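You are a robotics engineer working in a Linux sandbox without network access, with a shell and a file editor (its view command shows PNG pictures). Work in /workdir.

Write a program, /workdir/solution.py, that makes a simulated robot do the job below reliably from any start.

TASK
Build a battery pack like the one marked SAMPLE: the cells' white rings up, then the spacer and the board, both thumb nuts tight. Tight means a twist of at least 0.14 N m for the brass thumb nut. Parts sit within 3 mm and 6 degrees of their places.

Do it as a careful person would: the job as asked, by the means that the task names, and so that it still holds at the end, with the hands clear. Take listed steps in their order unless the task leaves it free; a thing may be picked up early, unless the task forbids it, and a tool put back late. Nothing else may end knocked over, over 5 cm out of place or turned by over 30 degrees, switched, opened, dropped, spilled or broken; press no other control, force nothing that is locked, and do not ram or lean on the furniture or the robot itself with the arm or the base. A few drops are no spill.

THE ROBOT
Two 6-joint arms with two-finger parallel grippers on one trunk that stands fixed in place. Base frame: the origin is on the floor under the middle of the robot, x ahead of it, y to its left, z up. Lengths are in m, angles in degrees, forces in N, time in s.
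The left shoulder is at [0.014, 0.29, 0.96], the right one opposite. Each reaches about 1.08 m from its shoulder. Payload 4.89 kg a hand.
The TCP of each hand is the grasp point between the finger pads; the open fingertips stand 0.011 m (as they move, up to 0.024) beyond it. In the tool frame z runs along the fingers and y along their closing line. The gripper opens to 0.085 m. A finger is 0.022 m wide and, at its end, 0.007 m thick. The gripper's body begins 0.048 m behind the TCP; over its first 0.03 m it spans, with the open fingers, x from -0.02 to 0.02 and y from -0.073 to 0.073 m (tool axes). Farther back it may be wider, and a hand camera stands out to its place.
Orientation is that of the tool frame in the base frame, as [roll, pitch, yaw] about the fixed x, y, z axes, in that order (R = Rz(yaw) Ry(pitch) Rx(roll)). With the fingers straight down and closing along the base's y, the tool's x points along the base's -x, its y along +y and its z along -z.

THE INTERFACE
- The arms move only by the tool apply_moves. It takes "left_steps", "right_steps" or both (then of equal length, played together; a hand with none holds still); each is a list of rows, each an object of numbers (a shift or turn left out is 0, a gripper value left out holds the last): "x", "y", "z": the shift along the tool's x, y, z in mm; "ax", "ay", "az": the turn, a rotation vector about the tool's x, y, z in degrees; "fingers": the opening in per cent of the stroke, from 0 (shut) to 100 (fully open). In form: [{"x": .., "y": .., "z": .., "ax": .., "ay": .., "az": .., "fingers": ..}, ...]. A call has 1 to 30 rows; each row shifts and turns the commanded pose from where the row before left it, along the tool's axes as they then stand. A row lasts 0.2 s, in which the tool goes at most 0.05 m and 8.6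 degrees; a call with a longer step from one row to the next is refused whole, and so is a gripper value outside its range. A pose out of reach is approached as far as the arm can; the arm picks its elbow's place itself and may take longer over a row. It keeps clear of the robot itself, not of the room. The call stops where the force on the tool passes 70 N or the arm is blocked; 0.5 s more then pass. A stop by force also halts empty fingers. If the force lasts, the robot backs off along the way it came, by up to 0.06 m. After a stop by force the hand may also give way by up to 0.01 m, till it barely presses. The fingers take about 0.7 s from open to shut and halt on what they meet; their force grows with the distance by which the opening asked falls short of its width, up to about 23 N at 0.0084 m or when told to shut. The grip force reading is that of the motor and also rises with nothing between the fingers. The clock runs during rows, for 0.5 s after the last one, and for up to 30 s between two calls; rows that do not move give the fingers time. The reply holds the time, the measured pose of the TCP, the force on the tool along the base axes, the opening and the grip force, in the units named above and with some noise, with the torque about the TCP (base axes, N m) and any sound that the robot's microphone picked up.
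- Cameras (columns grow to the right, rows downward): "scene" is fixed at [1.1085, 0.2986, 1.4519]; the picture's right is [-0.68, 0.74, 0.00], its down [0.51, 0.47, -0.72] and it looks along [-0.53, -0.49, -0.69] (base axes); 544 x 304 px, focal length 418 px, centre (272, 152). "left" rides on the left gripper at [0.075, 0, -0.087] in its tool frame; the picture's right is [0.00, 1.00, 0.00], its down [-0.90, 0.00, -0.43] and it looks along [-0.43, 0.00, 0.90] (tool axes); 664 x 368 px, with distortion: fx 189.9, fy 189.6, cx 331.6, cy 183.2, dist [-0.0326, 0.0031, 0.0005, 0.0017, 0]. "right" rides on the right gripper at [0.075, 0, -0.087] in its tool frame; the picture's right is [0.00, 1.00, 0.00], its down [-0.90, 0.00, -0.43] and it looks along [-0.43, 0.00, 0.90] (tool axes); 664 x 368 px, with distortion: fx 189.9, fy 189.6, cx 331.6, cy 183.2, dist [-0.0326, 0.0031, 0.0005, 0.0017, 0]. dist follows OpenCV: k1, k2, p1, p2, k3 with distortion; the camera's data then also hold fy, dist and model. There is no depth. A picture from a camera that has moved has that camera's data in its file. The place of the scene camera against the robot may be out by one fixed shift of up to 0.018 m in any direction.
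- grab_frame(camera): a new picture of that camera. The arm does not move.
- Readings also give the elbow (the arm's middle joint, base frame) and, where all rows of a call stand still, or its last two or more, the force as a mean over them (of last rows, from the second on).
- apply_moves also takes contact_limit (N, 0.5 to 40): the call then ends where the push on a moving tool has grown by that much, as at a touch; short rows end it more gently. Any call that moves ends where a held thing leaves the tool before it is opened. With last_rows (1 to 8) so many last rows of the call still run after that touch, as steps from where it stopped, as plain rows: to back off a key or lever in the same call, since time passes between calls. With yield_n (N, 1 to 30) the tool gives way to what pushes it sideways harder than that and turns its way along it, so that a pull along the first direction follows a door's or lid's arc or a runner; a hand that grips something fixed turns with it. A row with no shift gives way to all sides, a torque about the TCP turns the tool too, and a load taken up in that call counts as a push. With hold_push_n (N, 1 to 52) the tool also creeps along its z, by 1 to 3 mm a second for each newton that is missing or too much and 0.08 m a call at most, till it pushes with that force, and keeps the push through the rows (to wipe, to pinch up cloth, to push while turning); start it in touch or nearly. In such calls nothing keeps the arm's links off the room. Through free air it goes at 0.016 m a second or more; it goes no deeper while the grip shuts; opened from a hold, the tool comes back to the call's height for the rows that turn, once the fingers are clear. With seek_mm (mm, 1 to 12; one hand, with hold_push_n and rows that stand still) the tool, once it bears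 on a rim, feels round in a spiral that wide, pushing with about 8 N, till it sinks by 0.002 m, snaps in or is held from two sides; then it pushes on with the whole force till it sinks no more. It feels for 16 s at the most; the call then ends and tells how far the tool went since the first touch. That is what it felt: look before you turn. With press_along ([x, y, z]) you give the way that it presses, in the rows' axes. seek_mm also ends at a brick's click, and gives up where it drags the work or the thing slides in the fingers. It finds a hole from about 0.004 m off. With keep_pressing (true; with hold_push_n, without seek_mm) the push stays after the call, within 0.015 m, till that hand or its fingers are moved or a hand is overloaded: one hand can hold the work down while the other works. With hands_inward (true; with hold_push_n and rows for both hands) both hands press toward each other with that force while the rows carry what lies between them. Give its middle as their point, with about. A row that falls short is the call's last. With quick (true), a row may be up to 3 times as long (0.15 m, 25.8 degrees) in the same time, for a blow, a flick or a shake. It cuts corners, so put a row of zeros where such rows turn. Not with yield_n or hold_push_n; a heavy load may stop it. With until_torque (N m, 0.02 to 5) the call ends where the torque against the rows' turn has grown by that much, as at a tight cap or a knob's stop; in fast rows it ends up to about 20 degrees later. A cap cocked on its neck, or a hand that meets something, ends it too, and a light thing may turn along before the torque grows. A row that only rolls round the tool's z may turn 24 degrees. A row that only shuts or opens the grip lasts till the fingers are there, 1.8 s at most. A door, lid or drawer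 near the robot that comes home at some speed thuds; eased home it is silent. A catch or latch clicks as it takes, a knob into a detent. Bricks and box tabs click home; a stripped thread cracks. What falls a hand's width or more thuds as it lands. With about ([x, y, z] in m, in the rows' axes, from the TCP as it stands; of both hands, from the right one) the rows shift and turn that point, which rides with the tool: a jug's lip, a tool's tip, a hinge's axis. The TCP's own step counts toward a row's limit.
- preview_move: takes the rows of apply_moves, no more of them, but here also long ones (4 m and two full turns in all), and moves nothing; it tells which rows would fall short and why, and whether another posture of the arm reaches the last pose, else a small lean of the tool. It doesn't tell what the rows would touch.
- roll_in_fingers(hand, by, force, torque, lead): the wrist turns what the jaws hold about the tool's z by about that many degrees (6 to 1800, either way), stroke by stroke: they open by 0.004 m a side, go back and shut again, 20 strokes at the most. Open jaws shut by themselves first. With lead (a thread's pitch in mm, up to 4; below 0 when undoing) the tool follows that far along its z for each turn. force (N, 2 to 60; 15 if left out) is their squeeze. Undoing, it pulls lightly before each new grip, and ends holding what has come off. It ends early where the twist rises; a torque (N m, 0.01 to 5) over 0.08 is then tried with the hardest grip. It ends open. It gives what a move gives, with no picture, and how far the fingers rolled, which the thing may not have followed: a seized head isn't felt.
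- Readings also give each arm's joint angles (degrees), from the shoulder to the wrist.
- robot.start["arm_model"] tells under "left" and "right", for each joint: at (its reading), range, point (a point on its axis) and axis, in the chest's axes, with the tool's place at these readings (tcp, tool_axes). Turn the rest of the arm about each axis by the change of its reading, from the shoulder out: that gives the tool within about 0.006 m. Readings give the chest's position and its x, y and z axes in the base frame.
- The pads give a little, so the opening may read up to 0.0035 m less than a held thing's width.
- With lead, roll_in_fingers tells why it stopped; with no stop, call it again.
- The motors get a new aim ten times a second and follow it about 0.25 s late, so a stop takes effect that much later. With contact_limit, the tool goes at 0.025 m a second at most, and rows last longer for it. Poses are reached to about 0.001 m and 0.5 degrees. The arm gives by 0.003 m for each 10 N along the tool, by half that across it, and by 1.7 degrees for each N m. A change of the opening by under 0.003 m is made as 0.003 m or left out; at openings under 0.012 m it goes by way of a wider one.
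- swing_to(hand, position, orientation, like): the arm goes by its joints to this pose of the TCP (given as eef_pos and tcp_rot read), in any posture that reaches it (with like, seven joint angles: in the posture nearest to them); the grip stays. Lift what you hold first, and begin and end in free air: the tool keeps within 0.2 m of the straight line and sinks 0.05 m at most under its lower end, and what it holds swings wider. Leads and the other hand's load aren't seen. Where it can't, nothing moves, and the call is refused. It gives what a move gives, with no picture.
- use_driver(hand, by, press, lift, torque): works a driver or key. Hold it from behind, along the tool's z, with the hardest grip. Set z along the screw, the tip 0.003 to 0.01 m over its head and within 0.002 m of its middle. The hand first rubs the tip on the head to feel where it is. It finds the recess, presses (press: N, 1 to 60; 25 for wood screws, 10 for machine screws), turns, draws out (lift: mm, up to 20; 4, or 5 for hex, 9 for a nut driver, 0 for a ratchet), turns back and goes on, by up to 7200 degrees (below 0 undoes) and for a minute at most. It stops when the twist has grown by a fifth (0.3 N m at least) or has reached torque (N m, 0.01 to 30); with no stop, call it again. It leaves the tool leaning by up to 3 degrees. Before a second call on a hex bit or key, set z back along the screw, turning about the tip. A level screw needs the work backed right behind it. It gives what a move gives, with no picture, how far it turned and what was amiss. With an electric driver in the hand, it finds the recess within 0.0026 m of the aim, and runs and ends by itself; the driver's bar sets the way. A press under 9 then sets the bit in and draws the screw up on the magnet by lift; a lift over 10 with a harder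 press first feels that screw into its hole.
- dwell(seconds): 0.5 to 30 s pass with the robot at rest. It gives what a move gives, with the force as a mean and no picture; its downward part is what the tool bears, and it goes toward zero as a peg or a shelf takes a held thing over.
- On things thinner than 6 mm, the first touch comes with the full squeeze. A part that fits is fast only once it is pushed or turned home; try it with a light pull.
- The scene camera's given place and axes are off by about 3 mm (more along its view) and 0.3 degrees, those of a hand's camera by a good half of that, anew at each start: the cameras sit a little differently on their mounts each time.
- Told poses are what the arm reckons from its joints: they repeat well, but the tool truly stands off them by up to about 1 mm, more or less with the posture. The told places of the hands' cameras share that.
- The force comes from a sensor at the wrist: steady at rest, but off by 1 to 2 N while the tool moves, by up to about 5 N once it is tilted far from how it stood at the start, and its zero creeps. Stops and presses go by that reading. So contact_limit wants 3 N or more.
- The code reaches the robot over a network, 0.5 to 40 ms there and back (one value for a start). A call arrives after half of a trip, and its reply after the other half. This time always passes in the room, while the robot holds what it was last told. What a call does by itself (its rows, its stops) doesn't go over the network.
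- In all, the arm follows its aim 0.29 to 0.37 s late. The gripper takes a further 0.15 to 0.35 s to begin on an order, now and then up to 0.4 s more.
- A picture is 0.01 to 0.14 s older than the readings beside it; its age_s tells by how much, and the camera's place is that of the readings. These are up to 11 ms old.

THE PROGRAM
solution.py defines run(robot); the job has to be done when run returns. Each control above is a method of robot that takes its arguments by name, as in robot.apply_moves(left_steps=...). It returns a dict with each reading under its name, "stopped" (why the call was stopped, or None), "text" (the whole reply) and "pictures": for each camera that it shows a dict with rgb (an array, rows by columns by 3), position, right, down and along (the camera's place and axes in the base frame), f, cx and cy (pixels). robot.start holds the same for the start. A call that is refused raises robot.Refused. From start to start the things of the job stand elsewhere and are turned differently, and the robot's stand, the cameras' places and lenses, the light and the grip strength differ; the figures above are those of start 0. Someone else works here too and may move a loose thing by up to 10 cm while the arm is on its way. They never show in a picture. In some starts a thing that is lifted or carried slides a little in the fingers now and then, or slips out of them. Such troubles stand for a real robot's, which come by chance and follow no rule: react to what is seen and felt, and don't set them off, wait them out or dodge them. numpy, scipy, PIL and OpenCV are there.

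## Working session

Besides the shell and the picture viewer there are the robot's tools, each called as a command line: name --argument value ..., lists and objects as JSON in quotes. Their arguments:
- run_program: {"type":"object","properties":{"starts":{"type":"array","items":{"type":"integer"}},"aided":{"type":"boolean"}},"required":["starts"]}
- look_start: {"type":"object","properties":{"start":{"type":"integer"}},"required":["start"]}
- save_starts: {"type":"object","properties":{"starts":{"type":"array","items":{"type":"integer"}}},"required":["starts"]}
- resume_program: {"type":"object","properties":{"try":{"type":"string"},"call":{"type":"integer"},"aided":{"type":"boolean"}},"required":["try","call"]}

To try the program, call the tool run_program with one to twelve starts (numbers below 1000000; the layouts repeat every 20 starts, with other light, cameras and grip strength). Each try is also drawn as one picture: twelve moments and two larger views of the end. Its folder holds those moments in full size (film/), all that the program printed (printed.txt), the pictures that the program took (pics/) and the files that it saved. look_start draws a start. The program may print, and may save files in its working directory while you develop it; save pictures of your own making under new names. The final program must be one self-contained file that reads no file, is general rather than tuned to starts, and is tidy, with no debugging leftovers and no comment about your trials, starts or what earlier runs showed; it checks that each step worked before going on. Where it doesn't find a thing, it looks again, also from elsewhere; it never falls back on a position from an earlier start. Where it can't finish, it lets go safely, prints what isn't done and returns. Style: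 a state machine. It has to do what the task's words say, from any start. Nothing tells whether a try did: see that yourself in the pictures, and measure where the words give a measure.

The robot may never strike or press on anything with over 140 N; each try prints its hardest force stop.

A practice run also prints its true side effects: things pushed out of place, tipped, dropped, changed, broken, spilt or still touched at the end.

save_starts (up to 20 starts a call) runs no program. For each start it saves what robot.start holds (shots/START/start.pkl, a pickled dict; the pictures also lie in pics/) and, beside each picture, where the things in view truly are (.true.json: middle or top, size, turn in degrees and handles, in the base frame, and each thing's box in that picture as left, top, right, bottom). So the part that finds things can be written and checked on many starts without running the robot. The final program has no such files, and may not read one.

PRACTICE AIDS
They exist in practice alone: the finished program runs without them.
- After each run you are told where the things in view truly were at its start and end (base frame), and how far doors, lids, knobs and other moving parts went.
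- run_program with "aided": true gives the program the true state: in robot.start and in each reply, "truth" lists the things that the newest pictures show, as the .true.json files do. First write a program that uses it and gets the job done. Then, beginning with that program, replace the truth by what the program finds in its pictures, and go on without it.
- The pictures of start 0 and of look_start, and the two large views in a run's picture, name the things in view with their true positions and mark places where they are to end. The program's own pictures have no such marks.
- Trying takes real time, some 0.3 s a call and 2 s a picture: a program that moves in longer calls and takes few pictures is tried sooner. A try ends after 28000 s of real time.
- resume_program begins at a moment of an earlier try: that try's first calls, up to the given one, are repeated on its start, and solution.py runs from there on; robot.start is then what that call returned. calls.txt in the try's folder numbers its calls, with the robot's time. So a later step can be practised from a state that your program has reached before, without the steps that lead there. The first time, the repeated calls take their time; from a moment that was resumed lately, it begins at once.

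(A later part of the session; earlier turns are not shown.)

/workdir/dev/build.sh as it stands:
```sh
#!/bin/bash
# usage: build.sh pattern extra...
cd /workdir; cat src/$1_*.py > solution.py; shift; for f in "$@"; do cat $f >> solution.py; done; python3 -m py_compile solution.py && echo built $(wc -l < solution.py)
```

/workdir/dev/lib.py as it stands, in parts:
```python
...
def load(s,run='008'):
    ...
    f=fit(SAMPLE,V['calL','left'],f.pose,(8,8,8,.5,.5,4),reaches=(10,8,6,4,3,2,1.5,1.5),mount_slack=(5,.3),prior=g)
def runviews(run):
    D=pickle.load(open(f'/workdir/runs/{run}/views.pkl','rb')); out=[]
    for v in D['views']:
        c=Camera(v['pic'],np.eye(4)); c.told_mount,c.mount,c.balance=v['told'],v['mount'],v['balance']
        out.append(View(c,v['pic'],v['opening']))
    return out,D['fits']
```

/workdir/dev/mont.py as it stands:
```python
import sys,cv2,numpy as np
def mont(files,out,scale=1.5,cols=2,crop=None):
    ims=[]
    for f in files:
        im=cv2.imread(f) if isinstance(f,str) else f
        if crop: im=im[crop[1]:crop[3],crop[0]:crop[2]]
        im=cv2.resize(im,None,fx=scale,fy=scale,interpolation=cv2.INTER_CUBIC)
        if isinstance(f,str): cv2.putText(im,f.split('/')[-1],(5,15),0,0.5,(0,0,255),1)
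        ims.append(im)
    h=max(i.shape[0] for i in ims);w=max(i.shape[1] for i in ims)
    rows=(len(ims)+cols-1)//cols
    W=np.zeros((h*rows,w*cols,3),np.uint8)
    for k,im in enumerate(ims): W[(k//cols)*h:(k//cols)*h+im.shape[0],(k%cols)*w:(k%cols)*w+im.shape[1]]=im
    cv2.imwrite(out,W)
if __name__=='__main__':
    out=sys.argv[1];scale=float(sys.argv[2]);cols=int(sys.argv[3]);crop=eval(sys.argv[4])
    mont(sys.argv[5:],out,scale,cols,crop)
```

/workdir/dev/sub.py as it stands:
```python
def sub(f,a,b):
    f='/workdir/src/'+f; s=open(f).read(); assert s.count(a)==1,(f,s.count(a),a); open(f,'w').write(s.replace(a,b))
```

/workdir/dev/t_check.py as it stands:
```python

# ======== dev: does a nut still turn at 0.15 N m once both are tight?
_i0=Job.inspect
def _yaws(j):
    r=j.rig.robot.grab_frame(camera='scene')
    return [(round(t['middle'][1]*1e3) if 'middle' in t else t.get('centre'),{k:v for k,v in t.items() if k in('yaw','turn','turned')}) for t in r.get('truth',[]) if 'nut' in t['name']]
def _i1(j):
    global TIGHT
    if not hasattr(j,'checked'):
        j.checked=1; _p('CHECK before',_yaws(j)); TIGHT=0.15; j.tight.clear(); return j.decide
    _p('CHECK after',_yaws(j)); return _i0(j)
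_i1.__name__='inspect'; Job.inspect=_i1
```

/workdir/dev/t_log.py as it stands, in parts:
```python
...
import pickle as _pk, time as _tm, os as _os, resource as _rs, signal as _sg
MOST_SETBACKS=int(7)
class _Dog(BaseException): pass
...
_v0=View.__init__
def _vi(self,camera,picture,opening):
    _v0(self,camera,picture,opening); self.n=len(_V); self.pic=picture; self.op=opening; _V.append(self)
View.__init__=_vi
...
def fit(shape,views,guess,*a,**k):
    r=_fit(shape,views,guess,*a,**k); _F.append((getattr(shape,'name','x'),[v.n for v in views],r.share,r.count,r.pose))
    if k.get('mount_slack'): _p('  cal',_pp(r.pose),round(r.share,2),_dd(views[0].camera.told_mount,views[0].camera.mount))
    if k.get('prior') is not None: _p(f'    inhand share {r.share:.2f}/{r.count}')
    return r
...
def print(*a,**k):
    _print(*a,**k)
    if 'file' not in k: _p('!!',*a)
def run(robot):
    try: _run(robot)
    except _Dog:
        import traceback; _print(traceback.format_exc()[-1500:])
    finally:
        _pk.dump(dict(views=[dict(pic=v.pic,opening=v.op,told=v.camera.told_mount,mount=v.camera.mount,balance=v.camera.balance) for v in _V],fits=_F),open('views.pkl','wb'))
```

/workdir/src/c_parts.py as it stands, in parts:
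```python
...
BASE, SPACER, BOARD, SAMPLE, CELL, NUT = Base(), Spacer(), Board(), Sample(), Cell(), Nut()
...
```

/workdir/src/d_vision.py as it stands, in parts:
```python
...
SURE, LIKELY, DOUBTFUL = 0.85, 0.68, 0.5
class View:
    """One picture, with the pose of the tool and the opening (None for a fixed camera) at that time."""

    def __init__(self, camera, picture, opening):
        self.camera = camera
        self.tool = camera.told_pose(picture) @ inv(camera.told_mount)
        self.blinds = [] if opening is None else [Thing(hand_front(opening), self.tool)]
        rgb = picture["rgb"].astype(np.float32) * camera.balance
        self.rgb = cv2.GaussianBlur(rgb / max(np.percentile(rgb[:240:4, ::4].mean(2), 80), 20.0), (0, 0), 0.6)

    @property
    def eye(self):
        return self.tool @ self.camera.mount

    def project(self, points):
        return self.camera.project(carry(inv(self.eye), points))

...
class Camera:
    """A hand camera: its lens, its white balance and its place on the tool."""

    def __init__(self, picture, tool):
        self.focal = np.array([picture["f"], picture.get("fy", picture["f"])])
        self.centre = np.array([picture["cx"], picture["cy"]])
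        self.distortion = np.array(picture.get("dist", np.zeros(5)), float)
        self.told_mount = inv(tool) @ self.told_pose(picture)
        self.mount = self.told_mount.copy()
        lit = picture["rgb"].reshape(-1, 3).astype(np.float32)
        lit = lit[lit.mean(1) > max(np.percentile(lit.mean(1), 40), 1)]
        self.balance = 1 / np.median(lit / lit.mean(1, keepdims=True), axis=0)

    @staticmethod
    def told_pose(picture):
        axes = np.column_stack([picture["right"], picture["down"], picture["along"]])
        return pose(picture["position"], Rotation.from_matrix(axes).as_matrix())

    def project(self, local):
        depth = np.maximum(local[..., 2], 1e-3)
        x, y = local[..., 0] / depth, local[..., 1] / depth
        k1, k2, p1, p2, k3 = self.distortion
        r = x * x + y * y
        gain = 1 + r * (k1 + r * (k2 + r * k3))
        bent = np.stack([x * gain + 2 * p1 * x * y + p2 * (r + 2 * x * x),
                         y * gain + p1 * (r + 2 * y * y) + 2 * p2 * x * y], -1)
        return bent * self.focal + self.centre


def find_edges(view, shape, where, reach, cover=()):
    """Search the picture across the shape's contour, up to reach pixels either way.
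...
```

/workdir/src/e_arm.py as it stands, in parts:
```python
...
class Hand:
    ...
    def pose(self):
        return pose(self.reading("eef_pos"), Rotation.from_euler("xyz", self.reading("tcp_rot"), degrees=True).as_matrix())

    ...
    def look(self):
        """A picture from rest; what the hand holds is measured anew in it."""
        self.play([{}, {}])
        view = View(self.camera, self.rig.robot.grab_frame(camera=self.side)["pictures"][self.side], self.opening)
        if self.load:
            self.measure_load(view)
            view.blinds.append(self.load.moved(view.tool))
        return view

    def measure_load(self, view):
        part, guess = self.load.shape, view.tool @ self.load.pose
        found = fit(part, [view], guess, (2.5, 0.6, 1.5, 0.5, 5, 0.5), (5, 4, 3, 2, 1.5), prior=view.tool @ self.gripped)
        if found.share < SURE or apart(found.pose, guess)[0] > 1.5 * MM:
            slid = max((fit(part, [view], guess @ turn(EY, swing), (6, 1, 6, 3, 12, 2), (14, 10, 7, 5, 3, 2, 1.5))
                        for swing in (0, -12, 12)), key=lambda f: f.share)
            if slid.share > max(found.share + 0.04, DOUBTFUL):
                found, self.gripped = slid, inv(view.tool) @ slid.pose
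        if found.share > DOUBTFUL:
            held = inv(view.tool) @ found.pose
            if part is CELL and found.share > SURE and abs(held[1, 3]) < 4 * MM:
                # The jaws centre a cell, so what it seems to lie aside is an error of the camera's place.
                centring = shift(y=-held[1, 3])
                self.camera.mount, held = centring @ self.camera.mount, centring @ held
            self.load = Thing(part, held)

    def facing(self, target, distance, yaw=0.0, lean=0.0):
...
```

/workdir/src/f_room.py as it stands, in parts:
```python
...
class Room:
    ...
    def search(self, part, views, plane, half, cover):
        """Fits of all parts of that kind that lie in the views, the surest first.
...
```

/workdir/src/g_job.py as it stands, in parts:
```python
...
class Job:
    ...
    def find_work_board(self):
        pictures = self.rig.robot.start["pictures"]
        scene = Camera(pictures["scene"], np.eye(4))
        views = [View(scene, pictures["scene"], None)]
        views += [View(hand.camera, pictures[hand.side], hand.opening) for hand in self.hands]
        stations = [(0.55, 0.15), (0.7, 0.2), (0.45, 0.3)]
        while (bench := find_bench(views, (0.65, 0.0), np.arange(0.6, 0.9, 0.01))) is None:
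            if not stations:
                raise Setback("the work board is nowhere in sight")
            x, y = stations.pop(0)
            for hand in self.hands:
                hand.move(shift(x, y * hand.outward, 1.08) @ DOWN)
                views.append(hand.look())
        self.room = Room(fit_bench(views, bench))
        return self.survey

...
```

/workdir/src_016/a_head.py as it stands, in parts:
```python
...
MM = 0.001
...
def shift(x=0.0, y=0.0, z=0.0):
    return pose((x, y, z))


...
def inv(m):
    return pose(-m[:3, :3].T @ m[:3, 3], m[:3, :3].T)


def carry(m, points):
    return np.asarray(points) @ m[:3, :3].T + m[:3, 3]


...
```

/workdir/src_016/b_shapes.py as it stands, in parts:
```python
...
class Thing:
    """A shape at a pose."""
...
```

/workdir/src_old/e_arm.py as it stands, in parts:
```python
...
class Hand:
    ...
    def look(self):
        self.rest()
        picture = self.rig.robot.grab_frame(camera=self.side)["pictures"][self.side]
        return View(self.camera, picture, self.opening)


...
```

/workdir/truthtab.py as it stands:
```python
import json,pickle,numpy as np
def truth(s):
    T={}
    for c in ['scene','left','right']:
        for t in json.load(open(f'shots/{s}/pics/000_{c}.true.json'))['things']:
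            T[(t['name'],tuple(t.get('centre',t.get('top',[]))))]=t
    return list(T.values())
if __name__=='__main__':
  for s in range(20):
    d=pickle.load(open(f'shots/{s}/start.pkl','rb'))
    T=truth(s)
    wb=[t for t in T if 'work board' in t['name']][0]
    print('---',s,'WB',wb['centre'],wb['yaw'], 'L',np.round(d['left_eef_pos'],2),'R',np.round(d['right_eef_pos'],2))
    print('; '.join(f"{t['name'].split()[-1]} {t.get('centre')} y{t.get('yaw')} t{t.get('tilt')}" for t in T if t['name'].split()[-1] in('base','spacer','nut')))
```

```bash
cd /workdir && cat > dev/o16.py <<'E'
exec(open('/workdir/dev/lib.py').read())
import os
from truthtab import truth
for run in [r for r in sorted(os.listdir('runs')) if r[:3] in('021','020','016')][::2]:
    D=pickle.load(open(f'runs/{run}/views.pkl','rb')); s=int(run.split('start')[1])
    cal=[f for f in D['fits'] if len(f[1])==4 and f[0] in('sample','board')][:2]
    for f in cal:
        part=SAMPLE if f[0]=='sample' else BOARD; vs=[D['views'][n] for n in f[1]]; k=1 if np.allclose(vs[0]['told'],D['views'][1]['told']) else 2
        v0=D['views'][k]; T0=Camera.told_pose(v0['pic'])@inv(v0['told']); e=T0[:3,:3]@(v0['told'][:3,3]-(.075,0,-.087)); out=[]
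        for new in (0,1):
            c=Camera(v0['pic'],T0); c.balance=v0['balance']; V=[View(c,v['pic'],v['opening']) for v in vs]
            if new:
                for v,d in zip(V,vs): v.tool=pose(-e)@Camera.told_pose(d['pic'])@inv(pose((.075,0,-.087),c.told_mount[:3,:3]))
            r=fit(part,V,f[4],(8,8,8,1,1,4),(10,8,6,4,3,2,1.5,1.5),mount_slack=(5,.3))
            res=[]
            for v in V:
                p,uv,n,t,ok=find_edges(v,part,r.pose,1.5); res+=list(((v.project(carry(r.pose,p))-uv)*n).sum(1)[ok])
            t=[x for x in truth(s%20) if x['name']==('sample battery pack' if part is SAMPLE else 'protection board')][0]
            out.append(f"{r.share:.2f} rms {np.std(res):.2f} mount {np.round((c.mount[:3,3]-(.075,0,-.087))*1e3,1)} xy {np.round((r.pose[:2,3]-t['centre'][:2])*1e3,1)} z {r.pose[2,3]*1e3:.1f}")
        print(run[4:],k,'e',np.round(e*1e3,1),'| OLD',out[0].split('mount')[0],'xy'+out[0].split('xy')[1],'| NEW',out[1])
E
python3 dev/o16.py
```

```text
start10 1 e [-2.2  0.7 -0.3] | OLD 0.97 rms 0.28  xy [-4.   0.1] z 747.4 | NEW 0.97 rms 0.28 mount [ 2.6  0.5 -4.7] xy [-1.8 -0.6] z 747.7
start10 2 e [-1.   0.3 -0.1] | OLD 0.97 rms 0.25  xy [-0.2 -0. ] z 758.1 | NEW 0.97 rms 0.25 mount [-0.4  1.1 -1.8] xy [ 0.8 -0.3] z 758.2
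start13 1 e [-0.1  2.5 -0.5] | OLD 0.97 rms 0.29  xy [-2.   2.4] z 747.6 | NEW 0.97 rms 0.29 mount [-0.2  1.3 -0.6] xy [-1.9 -0.1] z 748.1
start13 2 e [-0.   0.5 -0.1] | OLD 0.99 rms 0.30  xy [0.6 0.8] z 757.8 | NEW 0.99 rms 0.30 mount [-1.6  1.4  2.3] xy [0.6 0.3] z 757.9
start2 1 e [-1.1  2.  -0.3] | OLD 0.92 rms 0.40  xy [-3.5  1.9] z 747.4 | NEW 0.92 rms 0.40 mount [-0.9  0.6  0.8] xy [-2.4 -0.1] z 747.7
start2 2 e [-0.6  0.3 -0. ] | OLD 0.99 rms 0.29  xy [-0.6  0.5] z 757.7 | NEW 0.99 rms 0.29 mount [ 1.1  1.4 -4.4] xy [0.  0.2] z 757.7
start4 1 e [-2.3 -1.2 -0.4] | OLD 0.95 rms 0.41  xy [-4.5 -1.6] z 747.4 | NEW 0.95 rms 0.40 mount [-0.4 -0.3 -3.1] xy [-2.3 -0.4] z 747.8
start4 2 e [-0.9 -0.4 -0.2] | OLD 0.99 rms 0.18  xy [-0.5 -0.4] z 758.4 | NEW 0.99 rms 0.18 mount [-0.3 -1.3 -0.5] xy [ 0.4 -0. ] z 758.6
start11 1 e [ 0.2 -2.5 -0.6] | OLD 0.98 rms 0.33  xy [-2.8 -4.2] z 748.0 | NEW 0.98 rms 0.33 mount [ 2.  -0.8 -1.6] xy [-3.  -1.7] z 748.6
start11 2 e [-0.1 -0.7  0.1] | OLD 0.99 rms 0.22  xy [ 0.3 -0.7] z 757.1 | NEW 0.99 rms 0.22 mount [-0.1  0.1  0.9] xy [ 0.4 -0. ] z 757.0
start30 1 e [ 2.3 -1.  -0.8] | OLD 0.98 rms 0.33  xy [ 0.5 -1.5] z 747.9 | NEW 0.98 rms 0.34 mount [ 1.4 -0.6 -1.2] xy [-1.7 -0.5] z 748.7
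start30 2 e [ 0.6 -0.3 -0.1] | OLD 0.99 rms 0.22  xy [0.9 0.3] z 758.2 | NEW 0.99 rms 0.22 mount [-2.5 -0.4  3.3] xy [0.4 0.6] z 758.3
start14 1 e [-2.  -0.6 -0.5] | OLD 0.93 rms 0.36  xy [-4.4 -0.3] z 748.1 | NEW 0.93 rms 0.36 mount [-0.5  1.9 -0.3] xy [-2.5  0.3] z 748.6
start14 2 e [-0.8 -0.2  0. ] | OLD 0.99 rms 0.31  xy [0. 0.] z 758.1 | NEW 0.99 rms 0.31 mount [-2.1 -2.   3.8] xy [0.9 0.2] z 758.1
start7 1 e [ 2.3  0.9 -0.7] | OLD 0.93 rms 0.42  xy [-0.7  0.8] z 747.1 | NEW 0.93 rms 0.43 mount [-1.4 -2.6  2.9] xy [-3.  -0.2] z 747.8
start7 2 e [0.4 0.  0.2] | OLD 0.98 rms 0.39  xy [1.  0.5] z 757.4 | NEW 0.98 rms 0.39 mount [ 0.6 -1.8  2.3] xy [0.6 0.5] z 757.2
```

```bash
cd /workdir && cat > /tmp/e1.py <<'E'
import sys,re; sys.path.insert(0,'/workdir/dev')
from sub import sub
sub('d_vision.py','''    """One picture, with the pose of the tool and the opening (None for a fixed camera) at that time."""

    def __init__(self, camera, picture, opening):
        self.camera = camera
        self.tool = camera.told_pose(picture) @ inv(camera.told_mount)
''','''    """One picture; that of a hand camera comes with the pose of the tool and the opening at that time."""

    def __init__(self, camera, picture, tool=np.eye(4), opening=None):
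        self.camera, self.tool = camera, tool
''')
sub('d_vision.py','''    """A hand camera: its lens, its white balance and its place on the tool."""

    def __init__(self, picture, tool):
''','''    """A camera: its lens, its white balance and its place on the tool (or in the room)."""

    def __init__(self, picture, tool=np.eye(4)):
''')
sub('d_vision.py','''        self.told_mount = inv(tool) @ self.told_pose(picture)
''','''        axes = np.column_stack([picture["right"], picture["down"], picture["along"]])
        self.told_mount = inv(tool) @ pose(picture["position"], Rotation.from_matrix(axes).as_matrix())
''')
sub('d_vision.py','''    @staticmethod
    def told_pose(picture):
        axes = np.column_stack([picture["right"], picture["down"], picture["along"]])
        return pose(picture["position"], Rotation.from_matrix(axes).as_matrix())

''','')
sub('e_arm.py','''        view = View(self.camera, self.rig.robot.grab_frame(camera=self.side)["pictures"][self.side], self.opening)
''','''        picture = self.rig.robot.grab_frame(camera=self.side)["pictures"][self.side]
        view = View(self.camera, picture, self.pose, self.opening)
''')
sub('e_arm.py','''            held = inv(view.tool) @ found.pose
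            if part is CELL and found.share > SURE and abs(held[1, 3]) < 4 * MM:
                # The jaws centre a cell, so what it seems to lie aside is an error of the camera's place.
                centring = shift(y=-held[1, 3])
                self.camera.mount, held = centring @ self.camera.mount, centring @ held
            self.load = Thing(part, held)
''','''            self.load = Thing(part, inv(view.tool) @ found.pose)
''')
sub('g_job.py','''        scene = Camera(pictures["scene"], np.eye(4))
        views = [View(scene, pictures["scene"], None)]
        views += [View(hand.camera, pictures[hand.side], hand.opening) for hand in self.hands]
''','''        views = [View(Camera(pictures["scene"]), pictures["scene"])]
        views += [View(hand.camera, pictures[hand.side], hand.pose, hand.opening) for hand in self.hands]
''')
sub('g_job.py','''        pictures = self.rig.robot.start["pictures"]
''','''        grab = self.rig.robot.grab_frame
        pictures = {name: grab(camera=name)["pictures"][name] for name in ("scene", "left", "right")}
''')
f='/workdir/dev/t_log.py'; s=open(f).read()
s=s.replace("def _vi(self,camera,picture,opening):\n    _v0(self,camera,picture,opening)","def _vi(self,camera,picture,tool=np.eye(4),opening=None):\n    _v0(self,camera,picture,tool,opening)").replace("dict(pic=v.pic,","dict(pic=v.pic,tool=v.tool,").replace("MOST_SETBACKS=int(7)","MOST_SETBACKS=int(9)")
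open(f,'w').write(s)
f='/workdir/dev/lib.py'; s=open(f).read(); a=s.index('def runviews')
s=s[:a]+'''def runviews(run):
    D=pickle.load(open(f'/workdir/runs/{run}/views.pkl','rb')); out=[]; C={}
    for v in D['views']:
        c=C.setdefault(v['told'].tobytes(),Camera(v['pic'])); c.told_mount,c.mount,c.balance=v['told'],v['mount'],v['balance']
        out.append(View(c,v['pic'],v['tool'] if 'tool' in v else Camera(v['pic']).mount@inv(v['told']),v['opening']))
    return out,D['fits']
'''
open(f,'w').write(s)
E
python3 /tmp/e1.py; grep -n "def find_work_board" -A18 src/g_job.py
```

```text
259:    def find_work_board(self):
260-        grab = self.rig.robot.grab_frame
261-        pictures = {name: grab(camera=name)["pictures"][name] for name in ("scene", "left", "right")}
262-        views = [View(Camera(pictures["scene"]), pictures["scene"])]
263-        views += [View(hand.camera, pictures[hand.side], hand.pose, hand.opening) for hand in self.hands]
264-        stations = [(0.55, 0.15), (0.7, 0.2), (0.45, 0.3)]
265-        while (bench := find_bench(views, (0.65, 0.0), np.arange(0.6, 0.9, 0.01))) is None:
266-            if not stations:
267-                raise Setback("the work board is nowhere in sight")
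268-            x, y = stations.pop(0)
269-            for hand in self.hands:
270-                hand.move(shift(x, y * hand.outward, 1.08) @ DOWN)
271-                views.append(hand.look())
272-        self.room = Room(fit_bench(views, bench))
273-        return self.survey
274-
275-    def survey(self):
276-        """Look over the table, from more and more places, till all that is still needed is found."""
277-        room, views, seat = self.room, [], self.next_seat()
```

```bash
cd /workdir && dev/build.sh '[a-g]' dev/t_log.py dev/t_check.py; cat > dev/sum.sh <<'E'
#!/bin/bash
# usage: sum.sh RUN  -- short digest of each start's log
for d in /workdir/runs/$1_start*; do echo "-- $(basename $d)"; python3 - $d <<'P'
import sys,re
L=open(sys.argv[1]+'/log.txt').read().split('\n'); out=[]; rolls=[]
for l in L:
    if l.startswith('  roll'): rolls.append(re.search(r'rolled (\S+)',l).group(1).split('.')[0]+('T' if 'rose' in l else '' if 'roll None' in l else '?'))
    elif l.startswith('== tighten'): rolls.append('|')
    elif l.startswith(('!!','CHECK','  ~~')): out.append(l[:170])
print('\n'.join(out)); print('rolls',' '.join(rolls))
print('put_back',sum(l.startswith('== put_back') for l in L),'seek',sum('seek_mm' in l for l in L),'cell y',[float(x) for l in L for x in re.findall(r'cell held \[\S+, (\S+),',l)][::3],'gauges',[x for l in L for x in re.findall(r'gauge .*?\] \[(.*?)\]',l)])
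P
done
E
chmod +x dev/sum.sh
```

```text
built 1809
```

run_program --starts '[7,8,12,3]' --aided true

```text
start 7: the program ran to its end; ended at 1304 s after 594 calls; force stops 0; side effects: none; picture: runs/022_start7/film.png
truly, at the start (base frame, m): pack base middle [0.765, -0.137, 0.788], turned 1.0 degrees; pack cell middle [0.618, 0.144, 0.761], turned 90.0 degrees; pack cell middle [0.618, 0.094, 0.761], turned 90.0 degrees; pack cell middle [0.618, 0.044, 0.761], turned 90.0 degrees; pack cell middle [0.618, -0.006, 0.761], turned 90.0 degrees; cell spacer middle [0.724, -0.294, 0.759], turned -77.0 degrees; protection board middle [0.653, -0.308, 0.762], turned -90.0 degrees; brass thumb nut middle [0.691, 0.223, 0.746], turned -160.0 degrees; brass thumb nut middle [0.504, 0.011, 0.746], turned -17.0 degrees; sample battery pack middle [0.728, 0.082, 0.79], turned -90.0 degrees; pack work board middle [0.653, -0.118, 0.749], turned -90.0 degrees
truly, at the end (base frame, m): pack base middle [0.684, -0.128, 0.79], turned 91.0 degrees; pack cell middle [0.685, -0.164, 0.786], turned -81.0 degrees; pack cell middle [0.685, -0.14, 0.786], turned -98.0 degrees; pack cell middle [0.685, -0.116, 0.786], turned -102.0 degrees; pack cell middle [0.684, -0.092, 0.786], turned -80.0 degrees; cell spacer middle [0.685, -0.128, 0.807], turned -89.0 degrees; protection board middle [0.685, -0.128, 0.823], turned -89.0 degrees; brass thumb nut middle [0.684, -0.066, 0.826], turned 178.0 degrees; brass thumb nut middle [0.685, -0.19, 0.826], turned -145.0 degrees; sample battery pack middle [0.728, 0.082, 0.79], turned -90.0 degrees; blue work t-shirt middle [0.901, -0.626, 0.784], its own corners (two of the hem, then the upper outer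 ends) [[0.893, -0.533, 0.743], [0.92, -0.637, 0.742], [0.772, -0.546, 0.752], [0.96, -0.557, 0.741]], the middle of its top edge [0.869, -0.736, 0.745], 12% lying open
The pack is built and both nuts are tight.

start 8: the program ran to its end; ended at 1398 s after 652 calls; force stops 0; side effects: none; picture: runs/022_start8/film.png
truly, at the start (base frame, m): pack base middle [0.617, 0.022, 0.79], turned -70.0 degrees; pack cell middle [0.561, 0.289, 0.761], turned 95.0 degrees; pack cell middle [0.566, 0.239, 0.761], turned 96.0 degrees; pack cell middle [0.571, 0.189, 0.761], turned 96.0 degrees; pack cell middle [0.575, 0.139, 0.761], turned 95.0 degrees; cell spacer middle [0.708, -0.216, 0.759], turned 97.0 degrees; protection board middle [0.639, -0.157, 0.762], turned -85.0 degrees; brass thumb nut middle [0.521, 0.07, 0.754], turned -111.0 degrees; brass thumb nut middle [0.522, 0.016, 0.754], turned -95.0 degrees; sample battery pack middle [0.676, 0.238, 0.79], turned -85.0 degrees; pack work board middle [0.621, 0.032, 0.749], turned -85.0 degrees
truly, at the end (base frame, m): pack base middle [0.621, 0.017, 0.79], turned -71.0 degrees; pack cell middle [0.633, -0.017, 0.786], turned -57.0 degrees; pack cell middle [0.625, 0.005, 0.786], turned -79.0 degrees; pack cell middle [0.617, 0.028, 0.786], turned -78.0 degrees; pack cell middle [0.609, 0.051, 0.786], turned -64.0 degrees; cell spacer middle [0.621, 0.017, 0.807], turned 109.0 degrees; protection board middle [0.621, 0.018, 0.823], turned 109.0 degrees; brass thumb nut middle [0.6, 0.076, 0.826], turned -156.0 degrees; brass thumb nut middle [0.641, -0.041, 0.826], turned 148.0 degrees; sample battery pack middle [0.677, 0.238, 0.79], turned -85.0 degrees; blue work t-shirt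 middle [0.851, -0.477, 0.784], its own corners (two of the hem, then the upper outer ends) [[0.842, -0.383, 0.743], [0.87, -0.488, 0.742], [0.721, -0.396, 0.752], [0.91, -0.408, 0.741]], the middle of its top edge [0.818, -0.587, 0.745], 12% lying open; pack work board middle [0.621, 0.032, 0.749], turned -85.0 degrees
Setback in seat_part: the board does not go home
Setback in fetch_part: the right hand has missed the nut
The pack is built and both nuts are tight.

start 12: the program ran to its end; ended at 1376 s after 614 calls; force stops 0; side effects: none; picture: runs/022_start12/film.png
truly, at the start (base frame, m): pack base middle [0.499, -0.052, 0.79], turned 84.0 degrees; pack cell middle [0.568, 0.243, 0.761], turned 90.0 degrees; pack cell middle [0.568, 0.193, 0.761], turned 90.0 degrees; pack cell middle [0.568, 0.143, 0.761], turned 90.0 degrees; pack cell middle [0.568, 0.093, 0.761], turned 90.0 degrees; cell spacer middle [0.544, -0.278, 0.766], turned 101.0 degrees; protection board middle [0.603, -0.208, 0.762], turned -90.0 degrees; brass thumb nut middle [0.738, 0.003, 0.746], turned -64.0 degrees; brass thumb nut middle [0.455, -0.28, 0.746], turned -2.0 degrees; sample battery pack middle [0.678, 0.182, 0.79], turned -90.0 degrees; pack work board middle [0.603, -0.018, 0.749], turned -90.0 degrees
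truly, at the end (base frame, m): pack base middle [0.624, -0.027, 0.79], turned 87.0 degrees; pack cell middle [0.623, -0.063, 0.786], turned -81.0 degrees; pack cell middle [0.624, -0.039, 0.786], turned -101.0 degrees; pack cell middle [0.625, -0.015, 0.786], turned -99.0 degrees; pack cell middle [0.627, 0.009, 0.786], turned -86.0 degrees; cell spacer middle [0.625, -0.026, 0.807], turned 87.0 degrees; protection board middle [0.625, -0.026, 0.823], turned -92.0 degrees; brass thumb nut middle [0.628, 0.035, 0.827], turned -60.0 degrees; brass thumb nut middle [0.621, -0.089, 0.826], turned -143.0 degrees; sample battery pack middle [0.678, 0.182, 0.79], turned -90.0 degrees; blue work t-shirt middle [0.851, -0.527, 0.784], its own corners (two of the hem, then the upper outer ends) [[0.842, -0.433, 0.743], [0.87, -0.538, 0.742], [0.721, -0.446, 0.752], [0.91, -0.458, 0.741]], the middle of its top edge [0.818, -0.637, 0.745], 12% lying open; pack work board middle [0.603, -0.018, 0.749], turned -90.0 degrees
The pack is built and both nuts are tight.

start 3: the program ran to its end; ended at 1498 s after 734 calls; force stops 0; side effects: none; picture: runs/022_start3/film.png
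truly, at the start (base frame, m): pack base middle [0.879, -0.016, 0.788], turned 123.0 degrees; pack cell middle [0.718, 0.243, 0.761], turned 90.0 degrees; pack cell middle [0.718, 0.193, 0.761], turned 90.0 degrees; pack cell middle [0.718, 0.143, 0.761], turned 90.0 degrees; pack cell middle [0.718, 0.093, 0.761], turned 90.0 degrees; cell spacer middle [0.681, -0.238, 0.768], turned 75.0 degrees; protection board middle [0.753, -0.208, 0.762], turned -90.0 degrees; brass thumb nut middle [0.68, 0.317, 0.746], turned 34.0 degrees; brass thumb nut middle [0.617, 0.118, 0.746], turned 109.0 degrees; sample battery pack middle [0.828, 0.182, 0.79], turned -90.0 degrees; pack work board middle [0.753, -0.018, 0.749], turned -90.0 degrees
truly, at the end (base frame, m): pack base middle [0.779, -0.031, 0.79], turned 91.0 degrees; pack cell middle [0.779, -0.067, 0.786], turned -64.0 degrees; pack cell middle [0.778, -0.043, 0.786], turned -93.0 degrees; pack cell middle [0.778, -0.02, 0.786], turned -94.0 degrees; pack cell middle [0.778, 0.004, 0.786], turned -85.0 degrees; cell spacer middle [0.778, -0.032, 0.807], turned 90.0 degrees; protection board middle [0.778, -0.032, 0.823], turned -90.0 degrees; brass thumb nut middle [0.778, 0.031, 0.826], turned -57.0 degrees; brass thumb nut middle [0.779, -0.093, 0.826], turned -44.0 degrees; sample battery pack middle [0.827, 0.182, 0.79], turned -90.0 degrees; blue work t-shirt middle [1.001, -0.527, 0.784], its own corners (two of the hem, then the upper outer ends) [[0.992, -0.433, 0.743], [1.02, -0.538, 0.742], [0.871, -0.446, 0.752], [1.06, -0.458, 0.741]], the middle of its top edge [0.968, -0.637, 0.745], 12% lying open; pack work board middle [0.751, -0.017, 0.749], turned -90.0 degrees
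Setback in put_back: the nut has left the right hand
Setback in fetch_part: the right hand has missed the nut
Setback in tighten_nut: the nut did not get tight: it turns too hard, or the strokes slip, at about 0.20 N m
The pack is built and both nuts are tight.
```

```bash
cd /workdir; dev/sum.sh 022
```

```text
-- 022_start12
CHECK before [([0.627, 0.035, 0.827], {'yaw': -60.0}), ([0.621, -0.089, 0.826], {'yaw': -134.0})]
CHECK after [([0.628, 0.035, 0.827], {'yaw': -60.0}), ([0.621, -0.089, 0.826], {'yaw': -143.0})]
!! The pack is built and both nuts are tight.
rolls | 1030 900 200T | 1070 900 200T | 131T | 0T | 0T | 0T
put_back 1 seek 3 cell y [0.0, -0.4, -0.1, 0.1, 0.0, -0.5] gauges ['0.1', '0.7', '0.1', '0.5', '0.7', '0.8', '4.5', '4.1', '4.1', '-0.1', '3.8', '-0.4', '-0.4', '-0.3', '-0.2', '-0.4', '-0.3', '-0.4', '-0.4', '-0.2', '0.5, -0.6, -0.3']
-- 022_start3
!! Setback in put_back: the nut has left the right hand
!! Setback in fetch_part: the right hand has missed the nut
!! Setback in tighten_nut: the nut did not get tight: it turns too hard, or the strokes slip, at about 0.20 N m
CHECK before [([0.777, 0.031, 0.826], {'yaw': -58.0}), ([0.777, -0.093, 0.826], {'yaw': -45.0})]
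CHECK after [([0.778, 0.031, 0.826], {'yaw': -57.0}), ([0.779, -0.093, 0.826], {'yaw': -44.0})]
!! The pack is built and both nuts are tight.
rolls | 1030 900 209T | 1070 900 233? | 16T | 142T | 20T | 1T | 1T | 1T
put_back 2 seek 0 cell y [0.2, 0.3, 0.3, 0.4, 0.3, 0.2] gauges ['0.6', '0.7', '0.9', '0.1', '0.3', '0.6', '4.6', '3.9', '4.2', '-0.5', '4.2', '-0.5', '-0.3', '-0.3', '-0.6', '-0.2', '-0.4', '-0.3', '-0.5', '-0.4', '-0.5', '0.1', '-0.4', '0.3, -0.1, -0.4']
-- 022_start7
CHECK before [([0.683, -0.066, 0.826], {'yaw': 178.0}), ([0.683, -0.19, 0.826], {'yaw': -144.0})]
CHECK after [([0.684, -0.066, 0.826], {'yaw': 178.0}), ([0.685, -0.19, 0.826], {'yaw': -145.0})]
!! The pack is built and both nuts are tight.
rolls | 1040 900 201T | 1080 900 181T | 141T | 0T | 0T | 0T
put_back 0 seek 1 cell y [0.5, -0.1, 0.0, 0.4, 0.5, 0.1] gauges ['0.2', '-0.2', '-0.2', '0.2', '0.4', '1.2', '3.3', '4.3', '3.9', '-0.5', '4.6', '-0.3', '-0.3', '-0.4', '0.0', '-0.2', '-0.3', '-0.4', '-0.1', '-0.1', '0.9, -0.4, -0.3']
-- 022_start8
!! Setback in seat_part: the board does not go home
!! Setback in fetch_part: the right hand has missed the nut
CHECK before [([0.6, 0.076, 0.826], {'yaw': -156.0}), ([0.641, -0.041, 0.826], {'yaw': 148.0})]
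CHECK after [([0.6, 0.076, 0.826], {'yaw': -156.0}), ([0.641, -0.041, 0.826], {'yaw': 148.0})]
!! The pack is built and both nuts are tight.
rolls | 1050 900 181T | 1090 900 156T | 151T | 47T | 9T | 16T | 0T
put_back 0 seek 3 cell y [0.0, -0.3, 0.2, 0.0, -0.1, -0.4] gauges ['0.2', '0.2', '0.5', '-0.2', '0.3', '0.7', '4.4', '4.4', '4.1', '-0.4', '3.5', '-0.3', '-0.2', '-0.5', '-0.2', '-0.2', '-0.6', '-0.5', '-0.5', '-0.5', '0.1', '-0.2', '0.5, -0.5, -0.3']
```

```bash
cd /workdir; ls; wc -l src/*.py; cat dev/build.sh; cat dev/sum.sh; cat dev/lg.sh
```

```text
__pycache__
dev
pics
runs
shots
solution.py
src
src_016
src_old
start0
truthtab.py
v
   88 src/a_head.py
  170 src/b_shapes.py
  280 src/c_parts.py
  234 src/d_vision.py
  227 src/e_arm.py
  176 src/f_room.py
  561 src/g_job.py
 1736 total
#!/bin/bash
# usage: build.sh pattern extra...
cd /workdir; cat src/$1_*.py > solution.py; shift; for f in "$@"; do cat $f >> solution.py; done; python3 -m py_compile solution.py && echo built $(wc -l < solution.py)
#!/bin/bash
# usage: sum.sh RUN  -- short digest of each start's log
for d in /workdir/runs/$1_start*; do echo "-- $(basename $d)"; python3 - $d <<'P'
import sys,re
L=open(sys.argv[1]+'/log.txt').read().split('\n'); out=[]; rolls=[]
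for l in L:
    if l.startswith('  roll'): rolls.append(re.search(r'rolled (\S+)',l).group(1).split('.')[0]+('T' if 'rose' in l else '' if 'roll None' in l else '?'))
    elif l.startswith('== tighten'): rolls.append('|')
    elif l.startswith(('!!','CHECK','  ~~')): out.append(l[:170])
print('\n'.join(out)); print('rolls',' '.join(rolls))
print('put_back',sum(l.startswith('== put_back') for l in L),'seek',sum('seek_mm' in l for l in L),'cell y',[float(x) for l in L for x in re.findall(r'cell held \[\S+, (\S+),',l)][::3],'gauges',[x for l in L for x in re.findall(r'gauge .*?\] \[(.*?)\]',l)])
P
done
#!/bin/bash
# context around setbacks
grep -B${2:-6} '^!!' runs/$1/log.txt | cut -c1-210
```

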